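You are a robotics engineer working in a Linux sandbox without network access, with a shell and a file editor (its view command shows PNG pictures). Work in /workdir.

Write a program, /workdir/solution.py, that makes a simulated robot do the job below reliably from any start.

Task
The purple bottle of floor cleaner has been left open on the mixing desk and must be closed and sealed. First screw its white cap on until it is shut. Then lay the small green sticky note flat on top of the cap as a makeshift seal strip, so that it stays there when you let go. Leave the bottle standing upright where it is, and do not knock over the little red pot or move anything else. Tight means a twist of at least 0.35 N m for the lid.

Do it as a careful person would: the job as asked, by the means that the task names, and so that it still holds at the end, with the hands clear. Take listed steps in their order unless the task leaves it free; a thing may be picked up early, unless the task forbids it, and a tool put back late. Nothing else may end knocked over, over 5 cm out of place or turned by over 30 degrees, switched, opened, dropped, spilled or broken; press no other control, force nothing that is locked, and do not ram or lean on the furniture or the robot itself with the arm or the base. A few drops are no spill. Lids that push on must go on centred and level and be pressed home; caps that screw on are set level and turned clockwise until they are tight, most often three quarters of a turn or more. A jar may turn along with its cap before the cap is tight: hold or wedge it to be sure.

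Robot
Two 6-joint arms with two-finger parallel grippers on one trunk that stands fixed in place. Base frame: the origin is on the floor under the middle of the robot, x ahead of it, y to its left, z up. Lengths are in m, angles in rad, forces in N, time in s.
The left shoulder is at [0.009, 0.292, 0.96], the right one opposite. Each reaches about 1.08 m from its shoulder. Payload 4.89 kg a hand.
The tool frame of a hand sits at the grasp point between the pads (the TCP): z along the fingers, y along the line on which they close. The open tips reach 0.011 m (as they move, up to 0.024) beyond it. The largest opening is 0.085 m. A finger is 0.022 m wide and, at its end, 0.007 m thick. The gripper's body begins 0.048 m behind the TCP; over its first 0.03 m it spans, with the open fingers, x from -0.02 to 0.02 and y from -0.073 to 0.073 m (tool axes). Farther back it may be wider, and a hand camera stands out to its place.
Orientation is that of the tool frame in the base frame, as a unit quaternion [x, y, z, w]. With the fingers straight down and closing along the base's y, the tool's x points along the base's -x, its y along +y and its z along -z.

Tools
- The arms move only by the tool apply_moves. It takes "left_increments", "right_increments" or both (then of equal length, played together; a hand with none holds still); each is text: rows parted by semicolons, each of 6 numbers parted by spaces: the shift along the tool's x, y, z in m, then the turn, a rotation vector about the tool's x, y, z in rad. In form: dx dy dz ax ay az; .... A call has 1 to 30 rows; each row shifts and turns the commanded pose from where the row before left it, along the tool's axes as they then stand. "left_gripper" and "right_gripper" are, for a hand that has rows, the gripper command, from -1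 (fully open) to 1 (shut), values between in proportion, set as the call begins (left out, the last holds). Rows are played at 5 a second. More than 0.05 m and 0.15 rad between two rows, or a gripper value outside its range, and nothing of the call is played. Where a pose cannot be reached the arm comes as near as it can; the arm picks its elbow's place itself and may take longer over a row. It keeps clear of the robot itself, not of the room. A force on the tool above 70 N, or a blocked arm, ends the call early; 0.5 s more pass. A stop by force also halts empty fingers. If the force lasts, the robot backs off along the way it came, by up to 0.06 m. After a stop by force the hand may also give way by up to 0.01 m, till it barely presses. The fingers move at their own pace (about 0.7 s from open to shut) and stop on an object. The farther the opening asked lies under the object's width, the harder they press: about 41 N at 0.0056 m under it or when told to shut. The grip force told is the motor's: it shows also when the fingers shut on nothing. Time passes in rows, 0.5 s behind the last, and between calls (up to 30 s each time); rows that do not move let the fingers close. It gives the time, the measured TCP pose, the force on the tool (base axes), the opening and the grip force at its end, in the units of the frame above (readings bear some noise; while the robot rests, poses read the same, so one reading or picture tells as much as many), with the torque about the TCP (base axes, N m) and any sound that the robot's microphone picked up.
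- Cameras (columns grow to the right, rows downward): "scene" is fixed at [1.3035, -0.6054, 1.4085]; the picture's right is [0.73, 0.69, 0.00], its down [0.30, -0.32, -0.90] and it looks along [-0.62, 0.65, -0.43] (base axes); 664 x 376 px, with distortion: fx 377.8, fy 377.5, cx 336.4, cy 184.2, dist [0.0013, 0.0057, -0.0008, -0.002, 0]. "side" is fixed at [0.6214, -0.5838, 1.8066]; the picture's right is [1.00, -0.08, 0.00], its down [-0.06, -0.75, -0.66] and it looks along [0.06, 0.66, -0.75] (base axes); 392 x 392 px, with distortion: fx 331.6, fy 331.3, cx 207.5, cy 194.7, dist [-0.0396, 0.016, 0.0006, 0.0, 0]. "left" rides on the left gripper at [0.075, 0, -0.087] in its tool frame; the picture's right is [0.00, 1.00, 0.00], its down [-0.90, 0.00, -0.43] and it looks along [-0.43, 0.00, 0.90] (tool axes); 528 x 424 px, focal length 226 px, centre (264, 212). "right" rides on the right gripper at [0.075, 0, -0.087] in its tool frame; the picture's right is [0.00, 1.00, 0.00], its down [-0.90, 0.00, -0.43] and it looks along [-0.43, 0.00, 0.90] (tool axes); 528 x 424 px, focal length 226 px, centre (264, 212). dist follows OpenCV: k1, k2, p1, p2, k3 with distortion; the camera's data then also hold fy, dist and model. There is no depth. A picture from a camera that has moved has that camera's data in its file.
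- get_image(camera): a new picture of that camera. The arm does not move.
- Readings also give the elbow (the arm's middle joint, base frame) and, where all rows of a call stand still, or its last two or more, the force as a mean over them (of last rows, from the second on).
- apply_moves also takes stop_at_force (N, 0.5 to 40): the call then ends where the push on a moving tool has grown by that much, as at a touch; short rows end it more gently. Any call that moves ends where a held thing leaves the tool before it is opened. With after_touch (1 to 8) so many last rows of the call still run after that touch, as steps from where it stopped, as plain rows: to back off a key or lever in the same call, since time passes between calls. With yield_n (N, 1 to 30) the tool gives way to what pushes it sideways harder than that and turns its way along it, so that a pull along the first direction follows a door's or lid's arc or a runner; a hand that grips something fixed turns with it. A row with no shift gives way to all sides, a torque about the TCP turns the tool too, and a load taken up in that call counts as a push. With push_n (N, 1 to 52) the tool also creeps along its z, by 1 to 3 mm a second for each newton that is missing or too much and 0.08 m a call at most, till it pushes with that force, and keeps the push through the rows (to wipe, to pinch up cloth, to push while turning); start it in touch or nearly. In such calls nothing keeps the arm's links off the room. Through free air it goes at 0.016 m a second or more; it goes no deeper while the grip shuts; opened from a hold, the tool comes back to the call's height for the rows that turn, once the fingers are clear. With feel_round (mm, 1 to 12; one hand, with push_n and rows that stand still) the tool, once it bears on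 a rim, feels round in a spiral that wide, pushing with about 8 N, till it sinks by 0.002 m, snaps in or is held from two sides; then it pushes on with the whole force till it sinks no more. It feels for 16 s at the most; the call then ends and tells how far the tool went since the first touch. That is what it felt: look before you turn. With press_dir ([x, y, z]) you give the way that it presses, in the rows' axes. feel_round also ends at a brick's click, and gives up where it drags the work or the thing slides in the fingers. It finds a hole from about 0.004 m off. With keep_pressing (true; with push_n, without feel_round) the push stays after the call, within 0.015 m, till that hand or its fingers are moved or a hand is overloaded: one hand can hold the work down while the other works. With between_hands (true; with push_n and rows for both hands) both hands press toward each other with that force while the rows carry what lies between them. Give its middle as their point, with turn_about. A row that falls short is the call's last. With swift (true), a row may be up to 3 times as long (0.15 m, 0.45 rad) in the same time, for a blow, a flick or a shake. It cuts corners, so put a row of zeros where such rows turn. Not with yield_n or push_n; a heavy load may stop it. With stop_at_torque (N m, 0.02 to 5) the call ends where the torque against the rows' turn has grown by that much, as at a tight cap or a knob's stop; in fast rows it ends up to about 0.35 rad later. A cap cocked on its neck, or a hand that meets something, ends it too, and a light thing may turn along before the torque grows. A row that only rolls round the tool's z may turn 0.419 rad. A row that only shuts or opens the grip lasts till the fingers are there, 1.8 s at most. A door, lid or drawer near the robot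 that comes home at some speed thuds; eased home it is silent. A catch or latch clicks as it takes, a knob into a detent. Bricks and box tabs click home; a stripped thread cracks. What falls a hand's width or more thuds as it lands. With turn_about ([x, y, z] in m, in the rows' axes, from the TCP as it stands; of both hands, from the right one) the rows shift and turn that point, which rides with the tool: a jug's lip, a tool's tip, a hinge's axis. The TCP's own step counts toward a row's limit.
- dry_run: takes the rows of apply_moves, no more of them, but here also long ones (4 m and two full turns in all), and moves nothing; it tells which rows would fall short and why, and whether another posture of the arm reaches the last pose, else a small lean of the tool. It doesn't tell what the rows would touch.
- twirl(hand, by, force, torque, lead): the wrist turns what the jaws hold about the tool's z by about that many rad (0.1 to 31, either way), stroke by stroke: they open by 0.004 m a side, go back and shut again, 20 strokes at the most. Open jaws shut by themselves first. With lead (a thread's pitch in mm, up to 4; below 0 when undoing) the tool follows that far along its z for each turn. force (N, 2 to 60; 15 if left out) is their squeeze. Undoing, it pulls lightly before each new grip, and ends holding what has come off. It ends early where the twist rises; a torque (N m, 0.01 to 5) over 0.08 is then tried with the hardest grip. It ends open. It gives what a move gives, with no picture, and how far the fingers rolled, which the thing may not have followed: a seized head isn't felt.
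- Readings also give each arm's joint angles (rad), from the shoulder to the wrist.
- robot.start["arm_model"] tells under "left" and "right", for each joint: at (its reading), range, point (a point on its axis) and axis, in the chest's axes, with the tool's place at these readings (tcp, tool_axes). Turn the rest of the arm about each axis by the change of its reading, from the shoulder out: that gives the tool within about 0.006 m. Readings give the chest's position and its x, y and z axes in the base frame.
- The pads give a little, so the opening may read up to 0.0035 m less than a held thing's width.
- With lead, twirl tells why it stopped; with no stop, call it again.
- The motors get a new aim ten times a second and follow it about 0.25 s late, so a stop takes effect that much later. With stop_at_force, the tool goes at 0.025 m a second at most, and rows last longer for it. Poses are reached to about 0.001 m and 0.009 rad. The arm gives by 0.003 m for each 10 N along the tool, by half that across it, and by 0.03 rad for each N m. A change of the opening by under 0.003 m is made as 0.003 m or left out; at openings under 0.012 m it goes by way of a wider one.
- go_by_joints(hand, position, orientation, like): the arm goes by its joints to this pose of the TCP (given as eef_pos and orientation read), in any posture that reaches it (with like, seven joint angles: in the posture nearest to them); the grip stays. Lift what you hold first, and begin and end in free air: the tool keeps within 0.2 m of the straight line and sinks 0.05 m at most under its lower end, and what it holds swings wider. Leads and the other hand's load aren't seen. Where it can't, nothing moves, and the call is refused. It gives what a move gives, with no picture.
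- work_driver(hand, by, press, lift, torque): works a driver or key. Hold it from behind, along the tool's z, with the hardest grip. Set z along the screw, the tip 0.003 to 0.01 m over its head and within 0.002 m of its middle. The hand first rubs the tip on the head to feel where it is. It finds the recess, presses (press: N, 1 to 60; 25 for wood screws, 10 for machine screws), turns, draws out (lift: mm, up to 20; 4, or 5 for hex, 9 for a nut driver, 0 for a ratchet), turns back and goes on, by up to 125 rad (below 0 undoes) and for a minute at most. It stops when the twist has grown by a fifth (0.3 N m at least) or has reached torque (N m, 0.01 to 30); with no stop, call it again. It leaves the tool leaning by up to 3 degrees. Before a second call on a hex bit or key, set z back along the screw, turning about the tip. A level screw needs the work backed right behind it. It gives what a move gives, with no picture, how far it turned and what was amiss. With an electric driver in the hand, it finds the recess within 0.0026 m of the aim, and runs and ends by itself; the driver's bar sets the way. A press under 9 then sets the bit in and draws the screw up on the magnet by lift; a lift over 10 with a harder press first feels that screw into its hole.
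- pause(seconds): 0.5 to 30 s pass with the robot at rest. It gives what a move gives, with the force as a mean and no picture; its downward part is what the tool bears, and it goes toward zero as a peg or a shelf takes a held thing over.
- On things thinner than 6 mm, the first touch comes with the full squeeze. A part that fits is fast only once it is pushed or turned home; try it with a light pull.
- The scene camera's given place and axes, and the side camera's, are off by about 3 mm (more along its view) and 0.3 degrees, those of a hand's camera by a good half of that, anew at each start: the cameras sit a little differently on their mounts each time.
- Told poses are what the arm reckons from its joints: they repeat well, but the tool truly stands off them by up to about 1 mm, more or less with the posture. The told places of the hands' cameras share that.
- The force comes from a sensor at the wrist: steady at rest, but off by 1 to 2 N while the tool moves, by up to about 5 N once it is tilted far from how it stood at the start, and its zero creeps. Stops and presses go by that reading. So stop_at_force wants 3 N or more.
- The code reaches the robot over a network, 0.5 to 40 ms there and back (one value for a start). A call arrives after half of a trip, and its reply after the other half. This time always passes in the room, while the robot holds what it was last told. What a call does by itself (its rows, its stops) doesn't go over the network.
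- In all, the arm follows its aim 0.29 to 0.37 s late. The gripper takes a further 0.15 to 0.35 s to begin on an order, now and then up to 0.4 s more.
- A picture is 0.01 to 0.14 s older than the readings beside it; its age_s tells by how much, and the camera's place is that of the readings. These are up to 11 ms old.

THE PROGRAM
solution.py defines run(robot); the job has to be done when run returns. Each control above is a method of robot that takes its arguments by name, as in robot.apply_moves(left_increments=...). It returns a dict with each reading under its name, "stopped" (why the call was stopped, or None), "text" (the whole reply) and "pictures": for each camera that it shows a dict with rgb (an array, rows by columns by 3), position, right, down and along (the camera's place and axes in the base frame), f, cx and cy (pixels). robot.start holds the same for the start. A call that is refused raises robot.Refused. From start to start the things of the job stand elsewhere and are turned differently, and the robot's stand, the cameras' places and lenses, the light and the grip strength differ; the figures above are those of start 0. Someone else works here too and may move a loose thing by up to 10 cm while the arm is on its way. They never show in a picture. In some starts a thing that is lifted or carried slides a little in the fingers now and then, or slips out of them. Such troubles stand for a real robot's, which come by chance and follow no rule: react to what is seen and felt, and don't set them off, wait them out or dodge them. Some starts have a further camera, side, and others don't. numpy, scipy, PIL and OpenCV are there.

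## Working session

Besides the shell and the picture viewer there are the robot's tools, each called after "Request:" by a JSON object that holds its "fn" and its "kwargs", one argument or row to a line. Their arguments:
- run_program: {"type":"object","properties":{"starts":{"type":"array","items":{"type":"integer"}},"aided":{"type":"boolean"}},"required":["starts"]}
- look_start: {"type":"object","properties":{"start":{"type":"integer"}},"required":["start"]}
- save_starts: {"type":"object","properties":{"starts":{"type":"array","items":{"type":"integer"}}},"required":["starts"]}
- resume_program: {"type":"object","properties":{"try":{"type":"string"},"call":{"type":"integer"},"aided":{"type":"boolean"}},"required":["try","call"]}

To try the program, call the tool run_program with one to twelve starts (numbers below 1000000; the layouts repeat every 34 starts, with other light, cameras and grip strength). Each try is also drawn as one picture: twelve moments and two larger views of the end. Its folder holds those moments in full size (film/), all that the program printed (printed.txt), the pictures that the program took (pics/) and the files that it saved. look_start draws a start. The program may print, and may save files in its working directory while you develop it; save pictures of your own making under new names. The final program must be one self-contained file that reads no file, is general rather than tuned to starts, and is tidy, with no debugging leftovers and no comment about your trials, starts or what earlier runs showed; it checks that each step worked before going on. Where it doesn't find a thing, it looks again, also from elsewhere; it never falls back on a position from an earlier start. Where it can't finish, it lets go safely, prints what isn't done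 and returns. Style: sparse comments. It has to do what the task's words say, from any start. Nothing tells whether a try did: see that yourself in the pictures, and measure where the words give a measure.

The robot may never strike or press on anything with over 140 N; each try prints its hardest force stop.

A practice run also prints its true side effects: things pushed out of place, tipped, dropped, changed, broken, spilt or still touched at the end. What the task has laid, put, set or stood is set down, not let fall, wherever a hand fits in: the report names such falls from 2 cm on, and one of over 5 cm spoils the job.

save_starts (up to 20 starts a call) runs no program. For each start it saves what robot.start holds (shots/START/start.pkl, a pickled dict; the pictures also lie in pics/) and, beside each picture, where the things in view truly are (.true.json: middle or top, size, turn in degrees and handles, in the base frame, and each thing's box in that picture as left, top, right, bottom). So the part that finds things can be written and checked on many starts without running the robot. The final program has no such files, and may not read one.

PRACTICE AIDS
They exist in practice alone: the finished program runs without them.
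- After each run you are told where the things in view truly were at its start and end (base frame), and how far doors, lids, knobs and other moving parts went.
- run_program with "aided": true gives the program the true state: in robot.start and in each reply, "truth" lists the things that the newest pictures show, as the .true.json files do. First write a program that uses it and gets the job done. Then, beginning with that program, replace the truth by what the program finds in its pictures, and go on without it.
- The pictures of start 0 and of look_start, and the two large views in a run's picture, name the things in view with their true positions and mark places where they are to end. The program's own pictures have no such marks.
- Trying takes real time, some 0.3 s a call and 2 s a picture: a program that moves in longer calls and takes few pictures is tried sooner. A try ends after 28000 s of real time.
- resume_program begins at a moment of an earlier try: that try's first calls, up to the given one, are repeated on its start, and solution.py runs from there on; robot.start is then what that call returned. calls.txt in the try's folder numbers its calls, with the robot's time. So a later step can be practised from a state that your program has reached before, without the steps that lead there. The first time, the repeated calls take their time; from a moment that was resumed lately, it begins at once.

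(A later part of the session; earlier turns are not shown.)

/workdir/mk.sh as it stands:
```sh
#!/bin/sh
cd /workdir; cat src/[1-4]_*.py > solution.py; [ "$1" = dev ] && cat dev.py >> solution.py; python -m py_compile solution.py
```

```bash
cd /workdir && sed -n 1,420p src/4_job.py
```

```text
# The job

Sighting = namedtuple('Sighting', 'shape pose grasp view')


class Job:
    def __init__(self, robot):
        self.robot = robot
        self.left, self.right = Arm(robot, 'left'), Arm(robot, 'right')
        self.left.other, self.right.other = self.right, self.left
        self.fixed_cameras = [name for name in robot.start['pictures'] if name not in ('left', 'right')]
        self.rim = self.cap = self.note = None
        self.hold = self.cap_rest = self.steady = self.pinch = None
        self.turned, self.misses = 0.0, 0
        self.undone = ['the cap is not on the bottle', 'the cap is not tight', 'the note is not on the cap']

    @property
    def ceiling(self):
        return self.rim[2] + CEILING

    def run(self):
        self.survey()
        self.retry(self.hold_bottle, self.release_bottle)
        self.retry(self.put_cap_on, self.set_cap_aside, tries=15)
        self.undone.pop(0)
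        self.retry(self.screw_cap, self.leave_cap, tries=2)
        self.undone.pop(0)
        self.leave_cap()
        self.release_bottle()
        self.retry(self.move_note, self.leave_note)
        self.undone.pop(0)
        self.attempt(self.leave_note)

    def retry(self, step, back_out, tries=4):
        for left in reversed(range(tries)):
            try:
                return step()
            except (Setback, self.robot.Refused) as trouble:
                print(f'Setback: {trouble}')
                self.attempt(back_out)
                if not left:
                    raise

    def attempt(self, step):
        with suppress(Setback, self.robot.Refused):
            step()

    def give_up(self):
        if self.hold:
            for step in (self.put_note_back, self.leave_cap, self.release_bottle):
                self.attempt(step)

    # Finding things

    def survey(self):
        views = [View(picture) for picture in self.robot.start['pictures'].values()]
        room = grid((0.75, 0, 1.05), (0.5, 0.9, 0.25), 0.01)
        hint = search(views, NECK, room, 2)[0]
        for swing, dip in ((0, 55), (-35, 50), (35, 50), (0, 80)):
            for arm in (self.left, self.right):
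                base = arm.chain.base
                heading = rad(swing) + bearing((arm.home[0] if hint is None else hint) - base)
                if arm.chain.solve(arm.home[0], aim(heading, rad(dip), np.pi), False) is not None:
                    arm.travel(arm.home[0], aim(heading, rad(dip), np.pi), rest=2)
                    views.append(arm.look())
            self.rim = spot(views, [NECK], room)
            if self.rim is not None:
                self.note = spot(views, [NOTE], layer(self.rim[2] - BOTTLE_HEIGHT + POT_HEIGHT + 0.015, 0.036))
            if self.rim is not None and self.note is not None:
                desk = self.note[2] - POT_HEIGHT
                self.rim[2] = desk + BOTTLE_HEIGHT
                self.cap = spot(views, [CAP, LYING_CAP], layer(desk + CAP_HEIGHT / 2, 0.006))
                if self.cap is not None:
                    return
        missing = [t.name for t, at in ((NECK, self.rim), (CAP, self.cap), (NOTE, self.note)) if at is None]
        raise Setback(f'cannot find the {" or the ".join(missing)}')

    def find_again(self, arm, shapes, last):
        """Searches the whole desk, with the fixed cameras and from several places above it."""
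        views = [View(self.robot.get_image(camera=name)['pictures'][name]) for name in self.fixed_cameras]
        self.rise(arm)
        p, R = arm.goal
        aside = cross(UP, level(bearing(R[:, 2])))
        for offset in (0, -0.1, 0.1):
            place = p + offset * aside + UP * abs(offset) / 2
            if arm.chain.solve(place, R, arm.flipped) is not None:
                arm.travel(place, R, arm.flipped, rest=2)
                views.append(arm.look())
                found = spot(views, shapes, layer(last[2], 0.024 if shapes[0] is NECK else 0.006))
                if found is not None:
                    return np.r_[found[:2], last[2:]]
        raise Setback(f'cannot find the {shapes[0].name}')

    def close_in(self, arm, shapes, pose, plan, far, near, gap, height_sd):
        """Brings a hand to a standoff from a thing, measuring it from two places on the way."""
        above, turns = True, 0
        for _ in range(6):
            grasp = plan(pose)
            if above:
                self.rise(arm)
                arm.travel(*grasp.pose(far[0], self.ceiling - grasp.point[2]), grasp.flipped, gap=gap)
            views = [arm.look_from(*grasp.pose(*far))]
            _, seen, share = recognise(views, shapes, pose, 0.05, height_sd)
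            if share < 0.55:
                pose, above = self.find_again(arm, shapes, pose), True
                continue
            better = plan(seen)
            veers = turns < 2 and abs(wrap(better.heading - grasp.heading)) > 0.12
            above, turns = veers or np.linalg.norm(seen[:3] - pose[:3]) > 0.03, turns + veers
            grasp, pose = grasp._replace(point=better.point), seen
            if above:
                continue
            views.append(arm.look_from(*grasp.pose(*near)))
            shape, seen, share = recognise(views, shapes, pose, 0.025, height_sd)
            if share > 0.5:
                return Sighting(shape, seen, grasp._replace(point=plan(seen).point), views[-1])
        raise Setback(f'cannot get a clear look at the {shapes[0].name}')

    def rise(self, arm, back=0.0, over=CEILING):
        """Draws the hand back and takes it up above the bottle, flattening it if it is steep."""
        def nearest(places, R):
            return next((p for p in places if arm.chain.solve(p, R, arm.flipped, 0.006) is not None), places[-1])

        if arm.p[2] > self.rim[2] + over - 0.03:
            return
        away, inward = -level(bearing(arm.R[:, 2])), level(bearing(arm.chain.base - arm.p))
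        if back:
            arm.line(nearest([arm.p + d * (away + UP / 5) for d in (back, back / 2)], arm.R), step=0.025, may_stop=True)
        R = turn(cross(UP, away), max(np.arcsin(-arm.R[2, 2]) - rad(30), 0)) @ arm.R
        above = np.r_[arm.p[:2], self.rim[2] + over] + 0.03 * away
        arm.line(nearest([above + d * inward for d in (0, 0.03, -0.03, 0.06, -0.06, 0.1)], R), R)

    def choose(self, arm, grasps, merit, *standoffs):
        for grasp in sorted(grasps, key=merit, reverse=True):
            if arm.reaches(grasp, *standoffs):
                return grasp
        raise Setback(f'the {arm.side} hand cannot reach its place')

    # The bottle

    def hold_bottle(self):
        left = self.left

        def plan(pose):
            self.rim = pose[:3]
            return Grasp(self.rim - UP * 0.036, 0.004, bearing(self.rim - left.chain.base) - rad(8), rad(17), np.pi)

        self.hold = self.close_in(left, [NECK], self.rim, plan, (0.145, 0.17), (0.075, 0.04), 0.085, 0.005).grasp
        left.line(*self.hold.pose(0.048, 0.015))
        left.line(*self.hold.pose(), step=0.01, stop_at_force=5)
        for gap in np.arange(0.073, 0.04, -0.0031):
            left.jaws(gap)
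            if left.grip > 8:
                left.jaws(left.gap)
                return left.press(7, 8, keep_pressing=True)
        raise Setback('the left hand missed the bottle')

    def clamp_bottle(self):
        """A hard grip slowly turns the oval bottle, so it is kept for the last stroke."""
        self.left.jaws(0)
        self.left.press(20, 8, keep_pressing=True)

    def release_bottle(self):
        left = self.left
        if left.p[2] < self.rim[2]:
            left.shift(UP * 0.008, gap=0.085, may_stop=True)
            left.jaws(0.085)
            self.rise(left, 0.09)

    # The cap

    def cap_grasp(self, centre, heading):
        return Grasp(centre + UP * 0.0075, 0.008, heading, rad(28))

    def turning_range(self, centre, *standoffs):
        """The right hand's headings at the start and the end of a clockwise stroke that spares the left hand."""
        def reached(degrees):
            return self.right.reaches(self.cap_grasp(centre, self.hold.heading + rad(degrees)), *standoffs)

        apart = max((list(span) for ok, span in groupby(range(55, 118), reached) if ok), key=len, default=None)
        if not apart:
            raise Setback('the right hand cannot reach the neck')
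        end = max(apart[0], apart[-1] - 44, min(65, apart[-1] - 9))
        return self.hold.heading + rad([apart[-1], end])

    def seat_heading(self):
        return self.turning_range(self.rim, (0, 0.026), (0.035, 0.04), (0.11, 0.005), (0.11, CEILING))[0]

    def sight_neck(self):
        right, start = self.right, self.seat_heading()

        def plan(pose):
            return self.cap_grasp(pose[:3], start)

        self.rim = self.close_in(right, [NECK], self.rim, plan, (0.11, 0.005), (0.045, 0.03), 0.065, 0.004).pose[:3]
        self.rise(right, 0.03)

    def put_cap_on(self):
        right = self.right
        self.sight_neck()
        held_at, start = self.left.p, self.seat_heading()
        grasp = self.find_cap(start)
        in_hand = self.pick_cap(grasp)
        self.rise(right, over=0.06)
        rim = self.rim + (self.left.p - held_at) * [1, 1, 0]
        right.travel(*self.cap_grasp(rim, start).pose(0.035, 0.04), rest=2)
        seen, share = measure([right.look()], CAP, right.p + right.R @ in_hand, 0.012, 0.002)
        if share < 0.35 or not self.holds_cap():
            raise Setback('the cap is not properly in the hand')
        self.seat_cap(rim, seen[:3] - right.p)

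    def room_for(self, grasp):
        return min(grasp.clearance(self.rim, BOTTLE_RADIUS), 0.05) + min(grasp.clearance(self.note, NOTE_LENGTH / 2), 0.02)

    def find_cap(self, heading):
        """A grasp on the cap, which is first stood the right way up if it has tumbled."""
        def plan(pose):
            self.cap = pose[:3]
            grasps = [self.cap_grasp(self.cap, h) for h in heading + rad(np.arange(-120, 90, 3))]
            return self.choose(self.right, grasps, lambda g: self.room_for(g) - 0.01 * abs(g.heading - heading),
                               (-0.005, 0), (0.12, 0.08), (0.12, 0.36), (0.03, 0.27))

        end_on = False
        for _ in range(8):
            seen = self.close_in(self.right, [CAP, LYING_CAP], self.cap, plan, (0.115, 0.08), (0.045, 0.024), 0.065, 0.005)
            if seen.shape is CAP:
                if not seen.view.hollow(self.cap + UP * CAP_HEIGHT / 2, UP):
                    return seen.grasp
                heading, end_on = self.lay_cap_over(seen.grasp), True
            elif end_on or abs(np.cos(seen.pose[3] - seen.grasp.heading)) > 0.6:
                self.tip_cap(seen)
            else:
                heading, end_on = nearest_way(seen.pose[3], bearing(self.cap - self.right.chain.base)), True
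        raise Setback('the cap does not stand the right way up')

    def pick_cap(self, grasp):
        """Lifts the cap and tells where its middle is in the tool frame."""
        right = self.right
        right.line(*grasp.pose(), step=0.01, stop_at_force=6)
        right.jaws(0)
        self.cap_rest = grasp
        if not self.holds_cap():
            raise Setback('the right hand missed the cap')
        in_hand = right.R.T @ (self.cap - right.p)
        right.shift(UP * 0.04, step=0.02)
        return in_hand

    def lay_cap_over(self, grasp):
        """Half a roll of the dipped hand takes an upturned cap onto its side. Tells the heading of its axis."""
        def merit(g):
            too_far = max(np.linalg.norm((g.point - right.chain.base)[:2]) - 0.93, 0)
            detour = 0.01 * abs(g.heading - grasp.heading) + 0.05 * np.linalg.norm(g.point - self.cap)
            return self.room_for(g) - 0.3 * too_far - detour

        right, inward = self.right, level(bearing(self.note[:3] - self.cap))
        grasps = [Grasp(self.cap + UP * 0.01 + shift * inward, 0.008, h, rad(52), np.pi)
                  for h in grasp.heading + rad(np.arange(-50, 51, 10)) for shift in (0, 0.04, 0.08, 0.12)]
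        down = self.choose(right, grasps, merit, (0, -0.008), (0, 0.08))
        self.pick_cap(grasp)
        right.line(*grasp.pose(0, 0.08))
        right.travel(*down.pose(0, 0.08))
        self.cap_rest = down
        right.line(*down.pose(0, 0.012), step=0.02)
        right.line(*down.pose(0, -0.008), step=0.003, stop_at_force=4, may_stop=True)
        right.jaws(0.055)
        self.cap = np.r_[down.point[:2], self.cap[2]]
        right.line(*down.pose(0.04, 0.06), step=0.02)
        return down.heading

    def tip_cap(self, seen):
        """Sweeps a fingertip up the closed end of a lying cap, so that it tips onto its open end."""
        def at(heading, dip, along):
            return Grasp(middle + along * stroke + UP * 0.012 * np.cos(dip), FINGERTIP, heading, dip)

        def merit(g):
            overhang = np.cos(g.dip) * abs(level(g.heading) @ axis)
            return min(self.room_for(g), self.room_for(at(g.heading, g.dip, 0.018)), 0.05) - 0.06 * overhang

        right, axis = self.right, level(seen.pose[3])
        middle = self.cap + UP * (CAP_RADIUS - CAP_HEIGHT / 2)
        facing = axis * np.sign(axis @ (seen.view.at - middle))
        stroke = facing if seen.view.hollow(middle + facing * CAP_HEIGHT / 2, facing) else -facing
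        grasps = [at(h, dip, -0.04) for h in seen.grasp.heading + rad(np.arange(-60, 61, 10))
                  for dip in rad([35, 45, 55, 65, 75]) if right.reaches(at(h, dip, 0.018), (0, 0.05))]
        finger = self.choose(right, grasps, merit, (0, 0.06))
        p, R = finger.pose()
        right.shift(UP * 0.04, gap=0)
        right.travel(p + UP * 0.06, R)
        right.line(p, step=0.008, stop_at_force=5)
        right.shift(-UP * 0.03, step=0.003, stop_at_force=4, may_stop=True)
        on_desk = right.p - UP * 0.011 * (np.cos(finger.dip) + R[:, 2] @ stroke)
        for along, up in ((0.01, 0.02), (0.025, 0.035), (0.04, 0.038), (0.065, 0.04)):
            right.line(on_desk + along * stroke + up * UP, step=0.003, stop_at_force=8)
        self.cap = self.cap + 0.03 * stroke
        right.shift(UP * 0.03)

    def holds_cap(self):
        return abs(self.right.gap - 2 * CAP_RADIUS) < 0.006

    def seat_cap(self, rim, offset):
        right = self.right
        for spiral in (5, 9):
            right.line(rim + UP * 0.026 - offset, step=0.015, rest=2)
            right.shift(-UP * 0.023, step=0.003, stop_at_force=5, may_stop=True)
            if (right.p + offset - rim)[2] > 0.013:
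                right.press(10, 3, feel_round=spiral)
            if (right.p + offset - rim)[2] < 0.016 and self.holds_cap():
                right.jaws(0.055)
                self.cap, self.turned = right.p + offset, 0.0
                return self.sight_cap(rim + UP * 0.009)
            right.shift(UP * 0.012, step=0.01)
        raise Setback('the cap does not go onto the neck')

    def sight_cap(self, guess):
        seen, share = measure([self.right.look()], CAP, guess, 0.012, 0.0015)
        if share < 0.45 or abs(seen[2] - guess[2]) > 0.006:
            raise Setback('the cap is not seen on the neck')
        self.cap = seen[:3]

    def set_cap_aside(self):
        right = self.right
        if self.holds_cap():
            right.shift(UP * 0.03)
            if right.p[2] > self.rim[2]:
                right.travel(*self.cap_rest.pose(0.03, right.p[2] - self.cap_rest.point[2]))
            right.line(*self.cap_rest.pose(0, 0.02))
            right.line(*self.cap_rest.pose(0, -0.005), step=0.005, stop_at_force=4, may_stop=True)
        self.leave_cap()

    def leave_cap(self):
        self.right.jaws(0.06)
        self.rise(self.right, 0.08)

    def sweep(self, start, end, sink=0.0, rows=3):
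        poses = [self.cap_grasp(self.cap, h).pose(0, -sink) for h in np.linspace(start, end, rows + 1)[1:]]
        self.right.play(poses + poses[-1:] * 2, may_stop=True)

    def try_stroke(self):
        """Swings the open hand round the cap and tells the headings between which it moves freely."""
        right, (start, end) = self.right, self.turning_range(self.cap, (0.08, 0.05))
        if right.p[2] > self.cap[2] + 0.05:
            right.travel(*self.cap_grasp(self.cap, start).pose(0.08, 0.05))
            right.line(*self.cap_grasp(self.cap, start).pose(0.06, 0.015))
        right.line(*self.cap_grasp(self.cap, start).pose(), step=0.02, rest=2)
        free = right.force
        self.sweep(start, end, rows=8)
        while np.linalg.norm(right.force - free) > 3.5 and start - end > rad(9):
            end += rad(3)
            right.line(*self.cap_grasp(self.cap, end).pose(), rest=2)
        return start, end

    def screw_cap(self):
        """Turns until the cap is found tight in two grips, since a jolt of the bottle can feign it once."""
        right, (start, end) = self.right, self.try_stroke()
        twist, firm, found_tight, clamped = 0.0, 0, 0, False
        while self.turned < rad(560):
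            idle_end = right.load
            right.line(*self.cap_grasp(self.cap, end).pose())
            self.sweep(end, start, rows=int((start - end) / 0.11) + 1)
            self.sight_cap(np.r_[self.cap[:2], self.rim[2] + 0.009 - 0.0007 * self.turned])
            right.line(*self.cap_grasp(self.cap, start).pose(), rest=2)
            idle_start, heading = right.load, start
            right.jaws(0)
            if not self.holds_cap():
                raise Setback('the right hand missed the cap')
            while heading > end + 1e-3:
                if not clamped and (twist > 0.2 or self.turned > rad(215)):
                    self.clamp_bottle()
                    clamped = True
                step = min(heading - end, rad(10 if twist < 0.13 else 4))
                self.sweep(heading, heading - step, 0.002)
                heading, self.turned = heading - step, self.turned + step
                felt = right.load - idle_start - (idle_end - idle_start) * (start - heading) / (start - end)
                twist = max((felt[3:] + cross(right.p - self.cap, felt[:3]))[2], twist - 0.05); _note(f"{np.degrees(self.turned):.0f}:{twist:.2f}", end=" ")
                firm = firm + 1 if twist > TIGHT_ENOUGH else 0
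                if twist > TIGHT or firm == 3:
                    twist, firm, found_tight = 0.25, 0, found_tight + 1
                    break
            if found_tight == 2:
                if self.turned < rad(150):
                    raise Setback('the cap jams before it is down')
                return
            right.jaws(0.055)
            self.sweep(heading, end, rows=int((heading - end) / 0.11) + 1)
        raise Setback('the cap does not get tight')

    # The note

    def pinch_heading(self, pose):
        return nearest_way(pose[3], bearing(pose[:3] - self.left.chain.base) - rad(20))

    def plan_pinch(self, pose):
        self.note, heading = pose, self.pinch_heading(pose)
        point = pose[:3] - 0.0155 * level(heading) + UP * 0.0015
        if self.steady:
            heading = min(heading, self.steady.heading - rad(72))
        grasps = [Grasp(point, FINGERTIP, h, rad(21), -np.pi / 2, True) for h in heading + rad(np.arange(-30, 31, 3))]
        standoffs = [(0.06, 0.11)] if self.steady else [(0.06, 0.11), (0.11, 0.33)]
        return self.choose(self.left, grasps, lambda g: -abs(g.heading - heading), *standoffs)

    def plan_steady(self, pose):
        self.note, across = pose, self.pinch_heading(pose) + np.pi / 2
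        point = pose[:3] - UP * (POT_HEIGHT - 0.0135)
        grasps = [Grasp(point + 0.006 * level(h), 0.022, h, rad(24)) for h in across + rad(np.arange(-30, 33, 3))]
        return self.choose(self.right, grasps, lambda g: min(g.clearance(self.rim, BOTTLE_RADIUS), 0.015)
                           - 0.005 * abs(g.heading - across), (0.1, 0.09), (0.1, 0.36))

    def move_note(self):
        if not self.pinch:
            self.take_note()
        self.lay_note()

    def take_note(self):
        left, self.steady = self.left, None
        for arm in (self.right, left):
            if not arm.flipped:
                arm.travel(*arm.home)
        if len(self.note) < 4:
            self.note = np.r_[self.note, bearing(self.note - left.chain.base) - rad(20)]
        self.close_in(left, [NOTE], self.note, self.plan_pinch, (0.11, 0.13), (0.05, 0.07), 0.019, 0.004)
```

```bash
cd /workdir && sed -n 420,560p src/4_job.py; echo ------; cat dev.py; echo -----; cat sm.py; cat rel.py; ls
```

```text
        self.close_in(left, [NOTE], self.note, self.plan_pinch, (0.11, 0.13), (0.05, 0.07), 0.019, 0.004)
        self.steady = self.plan_steady(self.note)
        apart = self.steady.heading - self.plan_pinch(self.note).heading; _note('      apart', np.degrees(apart))
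        if self.steady.clearance(self.rim, BOTTLE_RADIUS) > 0 and apart > rad(58) and self.misses < 2:
            self.peel_note()
        else:
            self.steady = None
            self.flick_note()

    def pinch_note(self, plan):
        left = self.left
        views = [left.look_from(*plan(self.note).pose(*standoff)) for standoff in ((0.06, 0.11), (0.035, 0.04))]
        seen, share = measure(views, NOTE, self.note, 0.012, 0.003)
        if share < 0.5:
            raise Setback('cannot get a clear look at the note')
        ray = unit(seen[:3] - views[-1].at)
        if self.steady:
            # The right fingers centre the pot, which tells the note's distance better than the camera can.
            across = self.right.R[:, 1]
            seen[:3] += ray * np.clip((self.right.p - seen[:3]) @ across / (ray @ across), -0.007, 0.007)
            _note('      fixed', (seen[:3] - (_true(NOTE) or [0])[0]) * 1000)
        seen[:3] += ray * 0.002 * self.misses
        pinch = plan(seen)
        left.line(*pinch.pose(0.02))
        left.line(*pinch.pose(), step=0.005, rest=1, stop_at_force=5, may_stop=True)
        left.jaws(0)
        self.pinch = pinch
        return level(pinch.heading)

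    def peel_note(self):
        """The note sticks to the light pot, so the right hand holds the pot down."""
        left, right = self.left, self.right
        left.shift(UP * 0.05 - 0.05 * level(bearing(left.R[:, 2])))
        self.steady = self.close_in(right, [NOTE], self.note, self.plan_steady, (0.1, 0.09), (0.05, 0.01), 0.045, 0.004).grasp
        right.line(*self.steady.pose(), step=0.01, stop_at_force=6)
        right.jaws(2 * POT_RADIUS - 0.004)
        if abs(right.gap - 2 * POT_RADIUS) > 0.003:
            raise Setback('the right hand missed the pot')
        ahead = self.pinch_note(self.plan_pinch)
        left.shift(UP * 0.02, step=0.004)
        left.shift(UP * 0.02 - 0.02 * ahead, step=0.02)
        right.jaws(0.045)
        self.rise(right, 0.08)

    def flick_note(self):
        """With no room for the right hand, a short tug leaves the pot behind."""
        def plan(pose):
            self.note, heading = pose, self.pinch_heading(pose) + rad(35)
            return Grasp(pose[:3] - 0.0175 * level(heading), FINGERTIP, heading, rad(20), -np.pi / 2, True)

        ahead = self.pinch_note(plan)
        self.left.shift(UP * 0.004 - 0.012 * ahead, step=0.007, rest=2)
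        for _ in range(3):
            self.left.shift(UP * 0.008, rest=2)

    def lay_note(self):
        left, right, pinch = self.left, self.right, self.pinch
        overhang = turn(UP, -pinch.heading) @ (self.note[:3] - pinch.point) * [1, 1, 0]
        self.cap = np.r_[self.cap[:2], self.rim[2] + 0.006]

        def plan_pin(pose):
            self.cap = pose[:3]
            grasps = [Grasp(self.cap + UP * (CAP_HEIGHT / 2 + 0.01) + 0.005 * level(h), FINGERTIP, h, rad(dip))
                      for h in self.hold.heading + rad(np.arange(45, 126, 2)) for dip in (30, 25, 20)]
            return self.choose(right, grasps, lambda g: g.dip - abs(g.heading - self.hold.heading - rad(85)),
                               (-0.005, 0.025), (0.09, 0.03), (0.09, 0.12))

        pin = self.close_in(right, [CAP], self.cap, plan_pin, (0.09, 0.02), (0.045, 0.045), 0.06, 0.003).grasp
        top = self.cap + UP * CAP_HEIGHT / 2
        grasps = [Grasp(top + UP * 0.009 - turn(UP, h) @ overhang, FINGERTIP, h, rad(dip), -np.pi / 2, True)
                  for h in pin.heading - rad(np.arange(70, 100, 2)) for dip in (0, 4, 8, 12)]
        lay = self.choose(left, grasps, lambda g: g.dip - 0.2 * abs(g.heading - pin.heading + rad(85)),
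                          (-0.006, 0.02), (0.08, 0.04))
        self.rise(left, over=0.08)
        left.travel(*lay.pose(0.03, 0.035), True)
        left.line(*lay.pose(0, 0.012), rest=2)
        held = NOTE._replace(hull=NOTE.hull @ turn((0, 1, 0), -lay.dip), cut=(-0.008, -1, -1),
                             yaws=lay.heading + rad(np.arange(-50, 51, 10)))
        seen, share = measure([right.look()], held, top + UP * (0.021 - overhang[0] * np.tan(lay.dip)), 0.02, 0.002)
        if share < 0.5 and left.gap < 0.0002:
            self.pinch, self.misses = None, self.misses + 1
            raise Setback('the note is not in the hand')
        off_centre = np.clip((top - seen[:3]) * [1, 1, 0], -0.01, 0.01) * (share >= 0.5) + 0.002 * level(lay.heading)
        left.line(*lay._replace(point=lay.point + off_centre).pose(), step=0.004, stop_at_force=4, may_stop=True)
        self.pin_note(pin._replace(point=pin.point + 0.003 * level(lay.heading)))
        view = right.look_from(*pin.pose(0.04, 0.04), gap=0.06)
        seen, share = measure([view], NOTE, top, 0.03, 0.002)
        if share < 0.4 or np.linalg.norm((seen[:3] - top)[:2]) > 0.015:
            raise Setback('the note is not seen on the cap')
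        self.pinch = None

    def pin_note(self, pin):
        """The glue clings to the lower finger, so the right fingertip keeps the note down as the left hand leaves."""
        left, right = self.left, self.right
        right.line(*pin.pose(0, 0.02), gap=0, rest=3)
        right.shift(-UP * 0.03, step=0.003, stop_at_force=4, may_stop=True)
        right.press(7, 4, keep_pressing=True)
        left.shift(UP * 0.005, gap=0.012, step=0.002, rest=2)
        left.shift(-0.03 * level(bearing(left.R[:, 2])), step=0.006)
        self.rise(left, 0.06)
        right.shift(UP * 0.02, step=0.007)

    def leave_note(self):
        self.left.jaws(0 if self.pinch else 0.015)
        self.right.jaws(max(self.right.gap, 0.045))
        for arm in (self.left, self.right):
            self.rise(arm, 0.07)

    def put_note_back(self):
        left = self.left
        if self.pinch:
            left.travel(*self.pinch.pose(0.03, self.ceiling - self.pinch.point[2]), True)
            left.line(*self.pinch.pose(0, 0.02))
            left.line(*self.pinch.pose(), step=0.004, stop_at_force=4, may_stop=True)
            left.jaws(0.015)
            self.rise(left, 0.05)


def run(robot):
    job = Job(robot)
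    try:
        job.run()
    except (Setback, robot.Refused) as trouble:
        job.give_up()
        print(f'Not done: {"; ".join(job.undone)} ({trouble}).')
    else:
        print('The cap is tight and the note lies on it.')
------


# ---- development hooks
import pickle, time
np.set_printoptions(precision=1, suppress=True, linewidth=200)
_LOG, _TRUTH, _OUT, _STATE, _N = [], {}, open('dev.txt', 'w'), [], [0, 0.0]
_NAMES = {'cap': ('lid', 0), 'lying': ('lid', -0.008), 'bottle': ('cleaner bottle', 0.109), 'note': ('sticky note', 0)}
def _note(*a, **k):
    import builtins; builtins.print(*a, **k, file=_OUT, flush=True)
def print(*a):
    import builtins; builtins.print(*a); _note('!!', _N[0], *a)
class _Proxy:
    def __init__(s, robot):
        s._r = robot; s.start = robot.start; s.Refused = robot.Refused; s._keep(robot.start)
    def _keep(s, r):
        for t in r.get('truth') or []: _TRUTH[t['name']] = t
        _N[1] = r.get('time_s', _N[1]); return r
    def __getattr__(s, k):
        f = getattr(s._r, k)
        def g(**kw):
            _N[0] += 1; r = s._keep(f(**kw))
            if r.get('stopped'): _note('      stop', _N[0], r['stopped'][:90])
            if r.get('heard'): _note('      heard', _N[0], r['heard'])
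            return r
        return g
def _true(thing):
    n, dz = _NAMES[thing.name]; t = _TRUTH.get(n)
    return t and (np.array(t['centre']) + UP * dz, t['yaw'], t['tilt'])
_vi = View.__init__
def _vinit(s, p): _vi(s, p); s.pic = p
View.__init__ = _vinit
_measure, _spot = measure, spot
def measure(views, thing, guess, *a):
    pose, share = _measure(views, thing, guess, *a); t = _true(thing)
    if len(_N) > 2: return pose, share
    if thing is LYING_CAP: thing = thing._replace(name='lying'); _note(f'      lying q{share:.2f} yaw {np.degrees(pose[3]):.0f}', end='')
    u = level(bearing(views[-1].axes[2])); M = np.array([u, cross(UP, u), UP]); b = _TRUTH.get('cleaner bottle')
    _note(f'   {len(_LOG)} c{_N[0]} {thing.name}{len(views)} q{share:.2f}', (f'err {M @ (pose[:3] - t[0]) * 1000} tilt {t[2]}' + (f' yaw {np.degrees(wrap(2 * (pose[3] - rad(t[1])))) / 2:.0f}' if thing.name == 'note' else f' y{t[1]:.0f} b{b and b["yaw"]}')) if t else (pose[:3] * 1000).round(1))
    _LOG.append(('measure', [v.pic for v in views], thing.name, np.array(guess), a, t, pose, share)); return pose, share
def spot(views, shapes, places):
    _N.append(1); p = _spot(views, shapes, places); _N.pop(); thing = shapes[0]; t = _true(thing)
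    _note(f'   {len(_LOG)} c{_N[0]} spot {thing.name}{len(views)}', None if p is None else (p - t[0]) * 1000 if t else p * 1000)
    _LOG.append(('spot', [v.pic for v in views], thing.name, places.mean(0), None, t, p)); return p
def _wrap(name):
    f = getattr(Job, name)
    def g(j, *a):
        _note(f'> {name} c{_N[0]} t{_N[1]:.0f}', 'Lgap %.1f Rgap %.1f' % (j.left.gap * 1000, j.right.gap * 1000), 'FL', j.left.force, 'FR', j.right.force)
        _STATE.append((name, _N[0], {k: (tuple(v) if isinstance(v, Grasp) else v) for k, v in vars(j).items() if k not in ('robot', 'left', 'right') and not callable(v)}))
        return f(j, *a)
    setattr(Job, name, g)
for _k in ('hold_bottle put_cap_on find_cap lay_cap_over tip_cap pinch_note seat_cap screw_cap clamp_bottle leave_cap release_bottle take_note peel_note flick_note lay_note pin_note').split(): _wrap(_k)
def _resume(robot, folder, step):
    st = pickle.load(open(f'/workdir/runs/{folder}/state.pkl', 'rb')); now = robot.pause(seconds=0.5)
    robot.start = st['start']; j = Job(robot); j.left.update(now)
    for k, v in [e for e in st['steps'] if e[:2] == step][0][2].items(): setattr(j, k, Grasp(*v) if isinstance(v, tuple) else v)
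    return j
_run = run
def run(robot):
    try: _run(_Proxy(robot))
    finally:
        pickle.dump(_LOG, open('log.pkl', 'wb')); pickle.dump({'start': dict(robot.start), 'steps': _STATE}, open('state.pkl', 'wb'))
-----
import sys,re,glob
for d in sorted(glob.glob(f'runs/{sys.argv[1]}_*'),key=lambda d:int(d.split('start')[1])):
    L=open(d+'/dev.txt').read().split('\n'); T='\n'.join(L)
    b=re.findall(r' b(-?\d+)\.0',T); tw=re.findall(r'\d+:-?\d\.\d\d',T)
    print(d[5:],'byaw',b[:1],b[3:4],b[-1:],'tw',' '.join(tw[-4:]),'| fixed',re.findall(r'fixed (\[.*\])',T),'Lgap',re.findall(r'lay_note.*Lgap (\S+)',T))
    for l in L:
        if re.search(r'!!|held thing|heard|> (lay_cap|tip_cap|flick)|None',l) and 'Setback: the right hand stopped in' not in l and 'is tight' not in l: print('     ',re.sub(r'the commanded pose.*|stopped in |Lgap.*','',l.strip())[:120])
import sys,re,glob,json
END={'038_start65':(31,-169),'038_start63':(59,106),'038_start64':(29,-2),'038_start41':(25,179),'038_start42':(69,27),'038_start50':(23,-9),'039_start63':(66,107),'039_start64':(57,20),'039_start41':(61,-154),'039_start42':(14,-3),'039_start50':(43,10)}
for d in sorted(sum((glob.glob(f'runs/{a}*') for a in sys.argv[1:]),[])):
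    T=open(d+'/dev.txt').read()
    if 'screw_cap' not in T or ' y' not in T: continue
    a=T.index('> screw_cap'); S=T[a:]; b=S.find('> leave_cap'); 
    ys=[(int(m[1]),int(m[2])) for m in re.finditer(r'cap\d q.* y(-?\d+) b(-?\d+)\.0',S)]
    e=END.get(d[5:]) or ys[-1]
    rel=lambda p:((ys[0][0]-ys[0][1])-(p[0]-p[1])+20)%360-20
    pairs=[(rel((int(m[3]),int(m[4]))),m[1],m[2]) for m in re.finditer(r'(\d+):(-?\d\.\d\d) +(?:z-?\d+ )*\d+ c\d+ cap1 q.* y(-?\d+) b(-?\d+)\.0',S[:b])]
    print(d[5:],'rel',rel(e),'last',re.findall(r'\d+:-?\d\.\d\d',S[:b])[-4:],[p for p in pairs if p[0]>225])
__pycache__
arm.py
by.py
crop.py
dev.py
dev.txt
e1.py
e10.py
e2.py
e3.py
e4.py
e5.py
e6.py
e7.py
e8.py
e9.py
early.py
ed.py
kin.py
logsheet.py
lv.py
mk.sh
mock.py
mont.py
ov.py
pics
prof.py
reach.py
reach2.py
reach3.py
reach4.py
reach5.py
rel.py
rem.py
rem2.py
rot.py
rs.sh
runs
sheet.py
shots
sm.py
solution.py
src
src_031
start0
t1.py
t10.py
t11.py
t12.py
t13.py
t14.py
t15.py
t16.py
t17.py
t18.py
t2.py
t3.py
t4.py
t5.py
t6.py
t7.py
t8.py
t9.py
tab.py
tplan.py
tv1.py
v
vis0.py
vis1.py
x1.py
zoom.py
```

```bash
cd /workdir && ./mk.sh dev && tail -5 solution.py && ls runs | tail -5
```

```text
_run = run
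def run(robot):
    try: _run(_Proxy(robot))
    finally:
        pickle.dump(_LOG, open('log.pkl', 'wb')); pickle.dump({'start': dict(robot.start), 'steps': _STATE}, open('state.pkl', 'wb'))
039_start42
039_start50
039_start63
039_start64
039_start65
```

Request:
{"fn": "run_program", "kwargs": {
  "starts": [163,101,76,70,74,99],
  "aided": true
}}

```text
start 163: the program ran to its end; ended at 338 s after 225 calls; force stops 0; side effects: kick note is still touched; picture: runs/040_start163/film.png
truly, at the start (base frame, m): cleaner bottle middle [0.472, -0.484, 0.968], turned -168.0 degrees; sticky note middle [0.55, -0.39, 0.894], turned -90.0 degrees; lid middle [0.53, -0.73, 0.853], turned -90.0 degrees; computer mouse middle [0.57, 0.12, 0.861], turned -90.0 degrees; computer keyboard middle [0.562, -0.147, 0.851], turned -90.0 degrees
truly, at the end (base frame, m): cleaner bottle middle [0.471, -0.484, 0.968], turned -169.0 degrees; sticky note middle [0.434, -0.388, 1.207], turned -63.0 degrees; lid middle [0.471, -0.484, 1.084], turned 4.0 degrees; earplug pot middle [0.55, -0.39, 0.869], turned -91.0 degrees; controller record button middle [0.77, -0.466, 0.956], slid to -0.0 (shut 0.0, open 0.003); controller play button middle [0.77, -0.438, 0.956], slid to -0.0 (shut 0.0, open 0.003); desk mat middle [0.582, -0.213, 0.842], turned -90.0 degrees; controller stop button middle [0.77, -0.41, 0.956], slid to -0.0 (shut 0.0, open 0.003); desk stand button middle [0.414, -0.738, 0.797], slid to -0.0 (shut 0.0, open 0.003); reverb fader middle [0.764, -0.315, 0.956], slid to 0.0252 (shut 0.0, open 0.085); controller rewind button middle [0.77, -0.382, 0.956], slid to -0.0 (shut 0.0, open 0.003); master fader middle [0.779, -0.342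, 0.965], slid to 0.0422 (shut 0.0, open 0.085); backing fader middle [0.773, -0.287, 0.961], slid to 0.0354 (shut 0.0, open 0.085); computer keyboard middle [0.562, -0.147, 0.851], turned -90.0 degrees
truly, parts that move: reverb fader slides from 0 (shut) to 85 (open) mm: 25.5 at the start, 25.2 to 25.5 on the way, 25.2 at the end; backing fader slides from 0 (shut) to 85 (open) mm: 35.7 at the start, 35.4 to 35.7 on the way, 35.4 at the end; master fader slides from 0 (shut) to 85 (open) mm: 42.5 at the start, 42.2 to 42.5 on the way, 42.2 at the end; controller rewind button slides from 0 (shut) to 3 (open) mm: -0 at the start, -0 to -0 on the way, -0 at the end; vocal fader slides from 0 (shut) to 85 (open) mm: 42.5 at the start, 42.2 to 42.5 on the way, 42.2 at the end; controller stop button slides from 0 (shut) to 3 (open) mm: -0 at the start, -0 to -0 on the way, -0 at the end; pad fader slides from 0 (shut) to 85 (open) mm: 38.2 at the start, 37.9 to 38.2 on the way, 37.9 at the end; keys fader slides from 0 (shut) to 85 (open) mm: 32.3 at the start, 32 to 32.3 on the way, 32 at the end
Setback: the left hand fell short of its place
Setback: the right hand fell short of its place
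Setback: the right hand fell short of its place
Setback: the right hand fell short of its place
Not done: the note is not on the cap (the right hand fell short of its place).

start 101: the program ran to its end; ended at 301 s after 191 calls; force stops 0; side effects: none; picture: runs/040_start101/film.png
truly, at the start (base frame, m): cleaner bottle middle [0.918, 0.075, 0.968], turned -124.0 degrees; sticky note middle [0.7, 0.148, 0.894], turned -45.0 degrees; lid middle [0.926, -0.106, 0.853], turned -45.0 degrees
truly, at the end (base frame, m): cleaner bottle middle [0.92, 0.074, 0.968], turned -122.0 degrees; sticky note middle [0.922, 0.074, 1.096], turned -29.0 degrees; lid middle [0.92, 0.074, 1.083], turned 48.0 degrees; controller play button middle [0.89, 0.27, 0.956], slid to -0.0 (shut 0.0, open 0.003); controller record button middle [0.91, 0.251, 0.956], slid to -0.0 (shut 0.0, open 0.003); controller stop button middle [0.87, 0.29, 0.956], slid to -0.0 (shut 0.0, open 0.003); jog wheel middle [0.919, 0.304, 0.986], turned to 0.0 degrees (shut 0.0, open 270.0); controller rewind button middle [0.85, 0.31, 0.956], slid to -0.0 (shut 0.0, open 0.003); master fader middle [0.828, 0.344, 0.965], slid to 0.0421 (shut 0.0, open 0.085); controller click button middle [0.948, 0.333, 1.007], slid to -0.0 (shut 0.0, open 0.003); controller bounce button middle [0.968, 0.314, 1.007], slid to -0.0 (shut 0.0, open 0.003); controller loop button middle [0.929, 0.353, 1.007], slid to -0.0 (shut 0.0, open 0.003); reverb fader middle [0.798, 0.353, 0.956], slid to 0.0251 (shut 0.0, open 0.085); controller mark button middle [0.967, 0.352, 1.023], slid to -0.0 (shut 0.0, open 0.003); controller undo button middle [0.986, 0.332, 1.023], slid to -0.0 (shut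 0.0, open 0.003); controller save button middle [0.947, 0.371, 1.023], slid to -0.0 (shut 0.0, open 0.003)
truly, parts that move: controller play button slides from 0 (shut) to 3 (open) mm: -0 at the start, -0 to -0 on the way, -0 at the end; controller stop button slides from 0 (shut) to 3 (open) mm: -0 at the start, -0 to -0 on the way, -0 at the end; controller record button slides from 0 (shut) to 3 (open) mm: -0 at the start, -0 to -0 on the way, -0 at the end; jog wheel turns from 0 (shut) to 270 (open) degrees: 0 at the start, 0 to 0 on the way, 0 at the end; controller rewind button slides from 0 (shut) to 3 (open) mm: -0 at the start, -0 to -0 on the way, -0 at the end; master fader slides from 0 (shut) to 85 (open) mm: 42.5 at the start, 42.1 to 42.5 on the way, 42.1 at the end; controller click button slides from 0 (shut) to 3 (open) mm: -0 at the start, -0 to -0 on the way, -0 at the end; controller bounce button slides from 0 (shut) to 3 (open) mm: -0 at the start, -0 to -0 on the way, -0 at the end
The cap is tight and the note lies on it.

start 76: the program ran to its end; ended at 327 s after 216 calls; force stops 0; side effects: none; picture: runs/040_start76/film.png
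truly, at the start (base frame, m): cleaner bottle middle [0.88, -0.034, 0.968], turned 32.0 degrees; sticky note middle [0.735, 0.113, 0.894], turned -45.0 degrees; lid middle [0.962, -0.141, 0.853], turned -45.0 degrees
truly, at the end (base frame, m): cleaner bottle middle [0.876, -0.034, 0.968], turned 23.0 degrees; sticky note middle [0.873, -0.034, 1.096], turned -36.0 degrees; lid middle [0.876, -0.034, 1.084], turned 46.0 degrees; earplug pot middle [0.734, 0.115, 0.869], turned -45.0 degrees; controller play button middle [0.925, 0.236, 0.956], slid to -0.0 (shut 0.0, open 0.003); controller stop button middle [0.905, 0.255, 0.956], slid to -0.0 (shut 0.0, open 0.003); controller record button middle [0.945, 0.216, 0.956], slid to -0.0 (shut 0.0, open 0.003); controller rewind button middle [0.885, 0.275, 0.956], slid to -0.0 (shut 0.0, open 0.003); master fader middle [0.863, 0.309, 0.964], slid to 0.0419 (shut 0.0, open 0.085); jog wheel middle [0.954, 0.269, 0.986], turned to 0.0 degrees (shut 0.0, open 270.0); reverb fader middle [0.833, 0.318, 0.956], slid to 0.0249 (shut 0.0, open 0.085); backing fader middle [0.82, 0.344, 0.961], slid to 0.0351 (shut 0.0, open 0.085); controller click button middle [0.984, 0.298, 1.007], slid to -0.0 (shut 0.0, open 0.003); controller bounce button middle [1.003, 0.279, 1.007], slid to -0.0 (shut 0.0, open 0.003); controller loop button middle [0.964, 0.318, 1.007], slid to -0.0 (shut 0.0, open 0.003); vocal fader middle [0.805, 0.367, 0.964], slid to 0.0419 (shut 0.0, open 0.085)
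truly, parts that move: controller play button slides from 0 (shut) to 3 (open) mm: -0 at the start, -0 to -0 on the way, -0 at the end; controller stop button slides from 0 (shut) to 3 (open) mm: -0 at the start, -0 to -0 on the way, -0 at the end; controller record button slides from 0 (shut) to 3 (open) mm: -0 at the start, -0 to -0 on the way, -0 at the end; controller rewind button slides from 0 (shut) to 3 (open) mm: -0 at the start, -0 to -0 on the way, -0 at the end; master fader slides from 0 (shut) to 85 (open) mm: 42.5 at the start, 41.9 to 42.5 on the way, 41.9 at the end; jog wheel turns from 0 (shut) to 270 (open) degrees: 0 at the start, 0 to 0 on the way, 0 at the end; reverb fader slides from 0 (shut) to 85 (open) mm: 25.5 at the start, 24.9 to 25.5 on the way, 24.9 at the end; backing fader slides from 0 (shut) to 85 (open) mm: 35.7 at the start, 35.1 to 35.7 on the way, 35.1 at the end
The cap is tight and the note lies on it.

start 70: the program ran to its end; ended at 639 s after 476 calls; force stops 0; side effects: none; picture: runs/040_start70/film.png
truly, at the start (base frame, m): cleaner bottle middle [1.015, 0.039, 0.968], turned 40.0 degrees; sticky note middle [0.806, 0.113, 0.894], turned -45.0 degrees; lid middle [1.032, -0.141, 0.853], turned -45.0 degrees; computer keyboard middle [0.643, 0.294, 0.851], turned -45.0 degrees
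truly, at the end (base frame, m): cleaner bottle middle [1.005, 0.042, 0.968], turned -2.0 degrees; sticky note middle [1.005, 0.041, 1.096], turned -29.0 degrees; lid middle [1.005, 0.042, 1.084], turned 20.0 degrees; controller play button middle [0.996, 0.236, 0.956], slid to -0.0 (shut 0.0, open 0.003); controller stop button middle [0.976, 0.256, 0.956], slid to -0.0 (shut 0.0, open 0.003); controller record button middle [1.016, 0.216, 0.956], slid to -0.0 (shut 0.0, open 0.003); jog wheel middle [1.025, 0.27, 0.986], turned to 0.0 degrees (shut 0.0, open 270.0); controller rewind button middle [0.956, 0.275, 0.956], slid to -0.0 (shut 0.0, open 0.003); master fader middle [0.933, 0.309, 0.964], slid to 0.0412 (shut 0.0, open 0.085); reverb fader middle [0.904, 0.318, 0.955], slid to 0.0242 (shut 0.0, open 0.085); controller click button middle [1.054, 0.299, 1.007], slid to -0.0 (shut 0.0, open 0.003); controller loop button middle [1.034, 0.318, 1.007], slid to -0.0 (shut 0.0, open 0.003); controller bounce button middle [1.074, 0.279, 1.007], slid to -0.0 (shut 0.0, open 0.003); backing fader middle [0.89, 0.343, 0.961], slid to 0.0344 (shut 0.0, open 0.085); master mute button middle [0.984, 0.359, 1.003], slid to -0.0 (shut 0.0, open 0.003); controller mark button middle [1.072, 0.317, 1.023], slid to -0.0 (shut 0.0, open 0.003)
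truly, parts that move: controller play button slides from 0 (shut) to 3 (open) mm: -0 at the start, -0 to -0 on the way, -0 at the end; controller stop button slides from 0 (shut) to 3 (open) mm: -0 at the start, -0 to -0 on the way, -0 at the end; controller record button slides from 0 (shut) to 3 (open) mm: -0 at the start, -0 to -0 on the way, -0 at the end; controller rewind button slides from 0 (shut) to 3 (open) mm: -0 at the start, -0 to -0 on the way, -0 at the end; jog wheel turns from 0 (shut) to 270 (open) degrees: 0 at the start, 0 to 0 on the way, 0 at the end; master fader slides from 0 (shut) to 85 (open) mm: 42.5 at the start, 41.2 to 42.5 on the way, 41.2 at the end; reverb fader slides from 0 (shut) to 85 (open) mm: 25.5 at the start, 24.2 to 25.5 on the way, 24.2 at the end; controller click button slides from 0 (shut) to 3 (open) mm: -0 at the start, -0 to -0 on the way, -0 at the end
Setback: the right hand stopped in row 3 (right hand): the held thing left the tool; the commanded pose is now the measured one
The cap is tight and the note lies on it.

start 74: the program ran to its end; ended at 292 s after 194 calls; force stops 0; side effects: earplugs tipped; earplugs is still touched; picture: runs/040_start74/film.png
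truly, at the start (base frame, m): cleaner bottle middle [0.689, 0.031, 0.968], turned 127.0 degrees; sticky note middle [0.735, 0.113, 0.894], turned -45.0 degrees; lid middle [0.962, -0.141, 0.853], turned -45.0 degrees
truly, at the end (base frame, m): cleaner bottle middle [0.685, 0.03, 0.968], turned 134.0 degrees; sticky note middle [0.68, 0.032, 1.096], turned -71.0 degrees; lid middle [0.685, 0.03, 1.084], turned 55.0 degrees; computer keyboard middle [0.572, 0.293, 0.851], turned -45.0 degrees; desk mat middle [0.633, 0.261, 0.842], turned -45.0 degrees; keys fader middle [0.76, 0.399, 0.959], slid to 0.0318 (shut 0.0, open 0.085); pad fader middle [0.783, 0.384, 0.962], slid to 0.0377 (shut 0.0, open 0.085); reverb fader middle [0.834, 0.318, 0.956], slid to 0.025 (shut 0.0, open 0.085); backing fader middle [0.82, 0.343, 0.961], slid to 0.0352 (shut 0.0, open 0.085); vocal fader middle [0.805, 0.367, 0.965], slid to 0.042 (shut 0.0, open 0.085); guitar fader middle [0.741, 0.42, 0.96], slid to 0.0335 (shut 0.0, open 0.085); bass fader middle [0.727, 0.445, 0.965], slid to 0.042 (shut 0.0, open 0.085); master fader middle [0.863, 0.308, 0.965], slid to 0.042 (shut 0.0, open 0.085); room fader middle [0.704, 0.46, 0.961], slid to 0.0352 (shut 0.0, open 0.085); controller rewind button middle [0.886, 0.275, 0.956], slid to -0.0 (shut 0.0, open 0.003); overhead fader middle [0.683, 0.478, 0.96], slid to 0.0335 (shut 0.0, open 0.085)
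truly, parts that move: reverb fader slides from 0 (shut) to 85 (open) mm: 25.5 at the start, 25 to 25.5 on the way, 25 at the end; backing fader slides from 0 (shut) to 85 (open) mm: 35.7 at the start, 35.2 to 35.7 on the way, 35.2 at the end; pad fader slides from 0 (shut) to 85 (open) mm: 38.2 at the start, 37.7 to 38.2 on the way, 37.7 at the end; keys fader slides from 0 (shut) to 85 (open) mm: 32.3 at the start, 31.8 to 32.3 on the way, 31.8 at the end; vocal fader slides from 0 (shut) to 85 (open) mm: 42.5 at the start, 42 to 42.5 on the way, 42 at the end; guitar fader slides from 0 (shut) to 85 (open) mm: 34 at the start, 33.5 to 34 on the way, 33.5 at the end; master fader slides from 0 (shut) to 85 (open) mm: 42.5 at the start, 42 to 42.5 on the way, 42 at the end; bass fader slides from 0 (shut) to 85 (open) mm: 42.5 at the start, 42 to 42.5 on the way, 42 at the end
The cap is tight and the note lies on it.

start 99: the program ran to its end; ended at 322 s after 207 calls; force stops 0; side effects: none; picture: runs/040_start99/film.png
truly, at the start (base frame, m): cleaner bottle middle [0.923, 0.063, 0.968], turned -149.0 degrees; sticky note middle [0.7, 0.149, 0.894], turned -45.0 degrees; lid middle [0.926, -0.106, 0.853], turned -45.0 degrees; room fader middle [0.668, 0.496, 0.961], slid to 0.0357 (shut 0.0, open 0.085); computer keyboard middle [0.537, 0.329, 0.851], turned -45.0 degrees; overhead fader middle [0.648, 0.514, 0.96], slid to 0.034 (shut 0.0, open 0.085); guitar fader middle [0.706, 0.456, 0.96], slid to 0.034 (shut 0.0, open 0.085); bass fader middle [0.692, 0.48, 0.965], slid to 0.0425 (shut 0.0, open 0.085); keys fader middle [0.725, 0.435, 0.96], slid to 0.0323 (shut 0.0, open 0.085); tom fader middle [0.631, 0.536,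 0.963], slid to 0.0382 (shut 0.0, open 0.085); hat fader middle [0.604, 0.548, 0.956], slid to 0.0255 (shut 0.0, open 0.085); pad fader middle [0.748, 0.419, 0.963], slid to 0.0382 (shut 0.0, open 0.085); snare fader middle [0.592, 0.575, 0.963], slid to 0.0382 (shut 0.0, open 0.085); desk mat middle [0.597, 0.296, 0.842], turned -45.0 degrees; vocal fader middle [0.77, 0.403, 0.965], slid to 0.0425 (shut 0.0, open 0.085); kick fader middle [0.571, 0.593, 0.961], slid to 0.0357 (shut 0.0, open 0.085)
truly, at the end (base frame, m): cleaner bottle middle [0.946, 0.062, 0.968], turned 161.0 degrees; sticky note middle [0.947, 0.062, 1.096], turned -30.0 degrees; lid middle [0.946, 0.062, 1.083], turned 6.0 degrees; controller record button middle [0.91, 0.251, 0.956], slid to -0.0 (shut 0.0, open 0.003); controller play button middle [0.89, 0.271, 0.956], slid to -0.0 (shut 0.0, open 0.003); jog wheel middle [0.919, 0.305, 0.986], turned to 0.0 degrees (shut 0.0, open 270.0); controller stop button middle [0.87, 0.291, 0.956], slid to -0.0 (shut 0.0, open 0.003); controller rewind button middle [0.85, 0.31, 0.956], slid to -0.0 (shut 0.0, open 0.003); controller bounce button middle [0.968, 0.314, 1.007], slid to -0.0 (shut 0.0, open 0.003); controller click button middle [0.948, 0.334, 1.007], slid to -0.0 (shut 0.0, open 0.003); controller loop button middle [0.928, 0.354, 1.007], slid to -0.0 (shut 0.0, open 0.003); master fader middle [0.828, 0.344, 0.965], slid to 0.042 (shut 0.0, open 0.085); controller undo button middle [0.986, 0.332, 1.023], slid to -0.0 (shut 0.0, open 0.003); controller mark button middle [0.966, 0.352, 1.023], slid to -0.0 (shut 0.0, open 0.003); controller save button middle [0.947, 0.372, 1.023], slid to -0.0 (shut 0.0, open 0.003); reverb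 fader middle [0.798, 0.353, 0.956], slid to 0.025 (shut 0.0, open 0.085)
truly, parts that move: room fader slides from 0 (shut) to 85 (open) mm: 35.7 at the start, 35.2 to 35.7 on the way, 35.2 at the end; overhead fader slides from 0 (shut) to 85 (open) mm: 34 at the start, 33.5 to 34 on the way, 33.5 at the end; guitar fader slides from 0 (shut) to 85 (open) mm: 34 at the start, 33.5 to 34 on the way, 33.5 at the end; bass fader slides from 0 (shut) to 85 (open) mm: 42.5 at the start, 42 to 42.5 on the way, 42 at the end; keys fader slides from 0 (shut) to 85 (open) mm: 32.3 at the start, 31.8 to 32.3 on the way, 31.8 at the end; tom fader slides from 0 (shut) to 85 (open) mm: 38.2 at the start, 37.8 to 38.2 on the way, 37.8 at the end; hat fader slides from 0 (shut) to 85 (open) mm: 25.5 at the start, 25 to 25.5 on the way, 25 at the end; pad fader slides from 0 (shut) to 85 (open) mm: 38.2 at the start, 37.7 to 38.2 on the way, 37.7 at the end
The cap is tight and the note lies on it.
```

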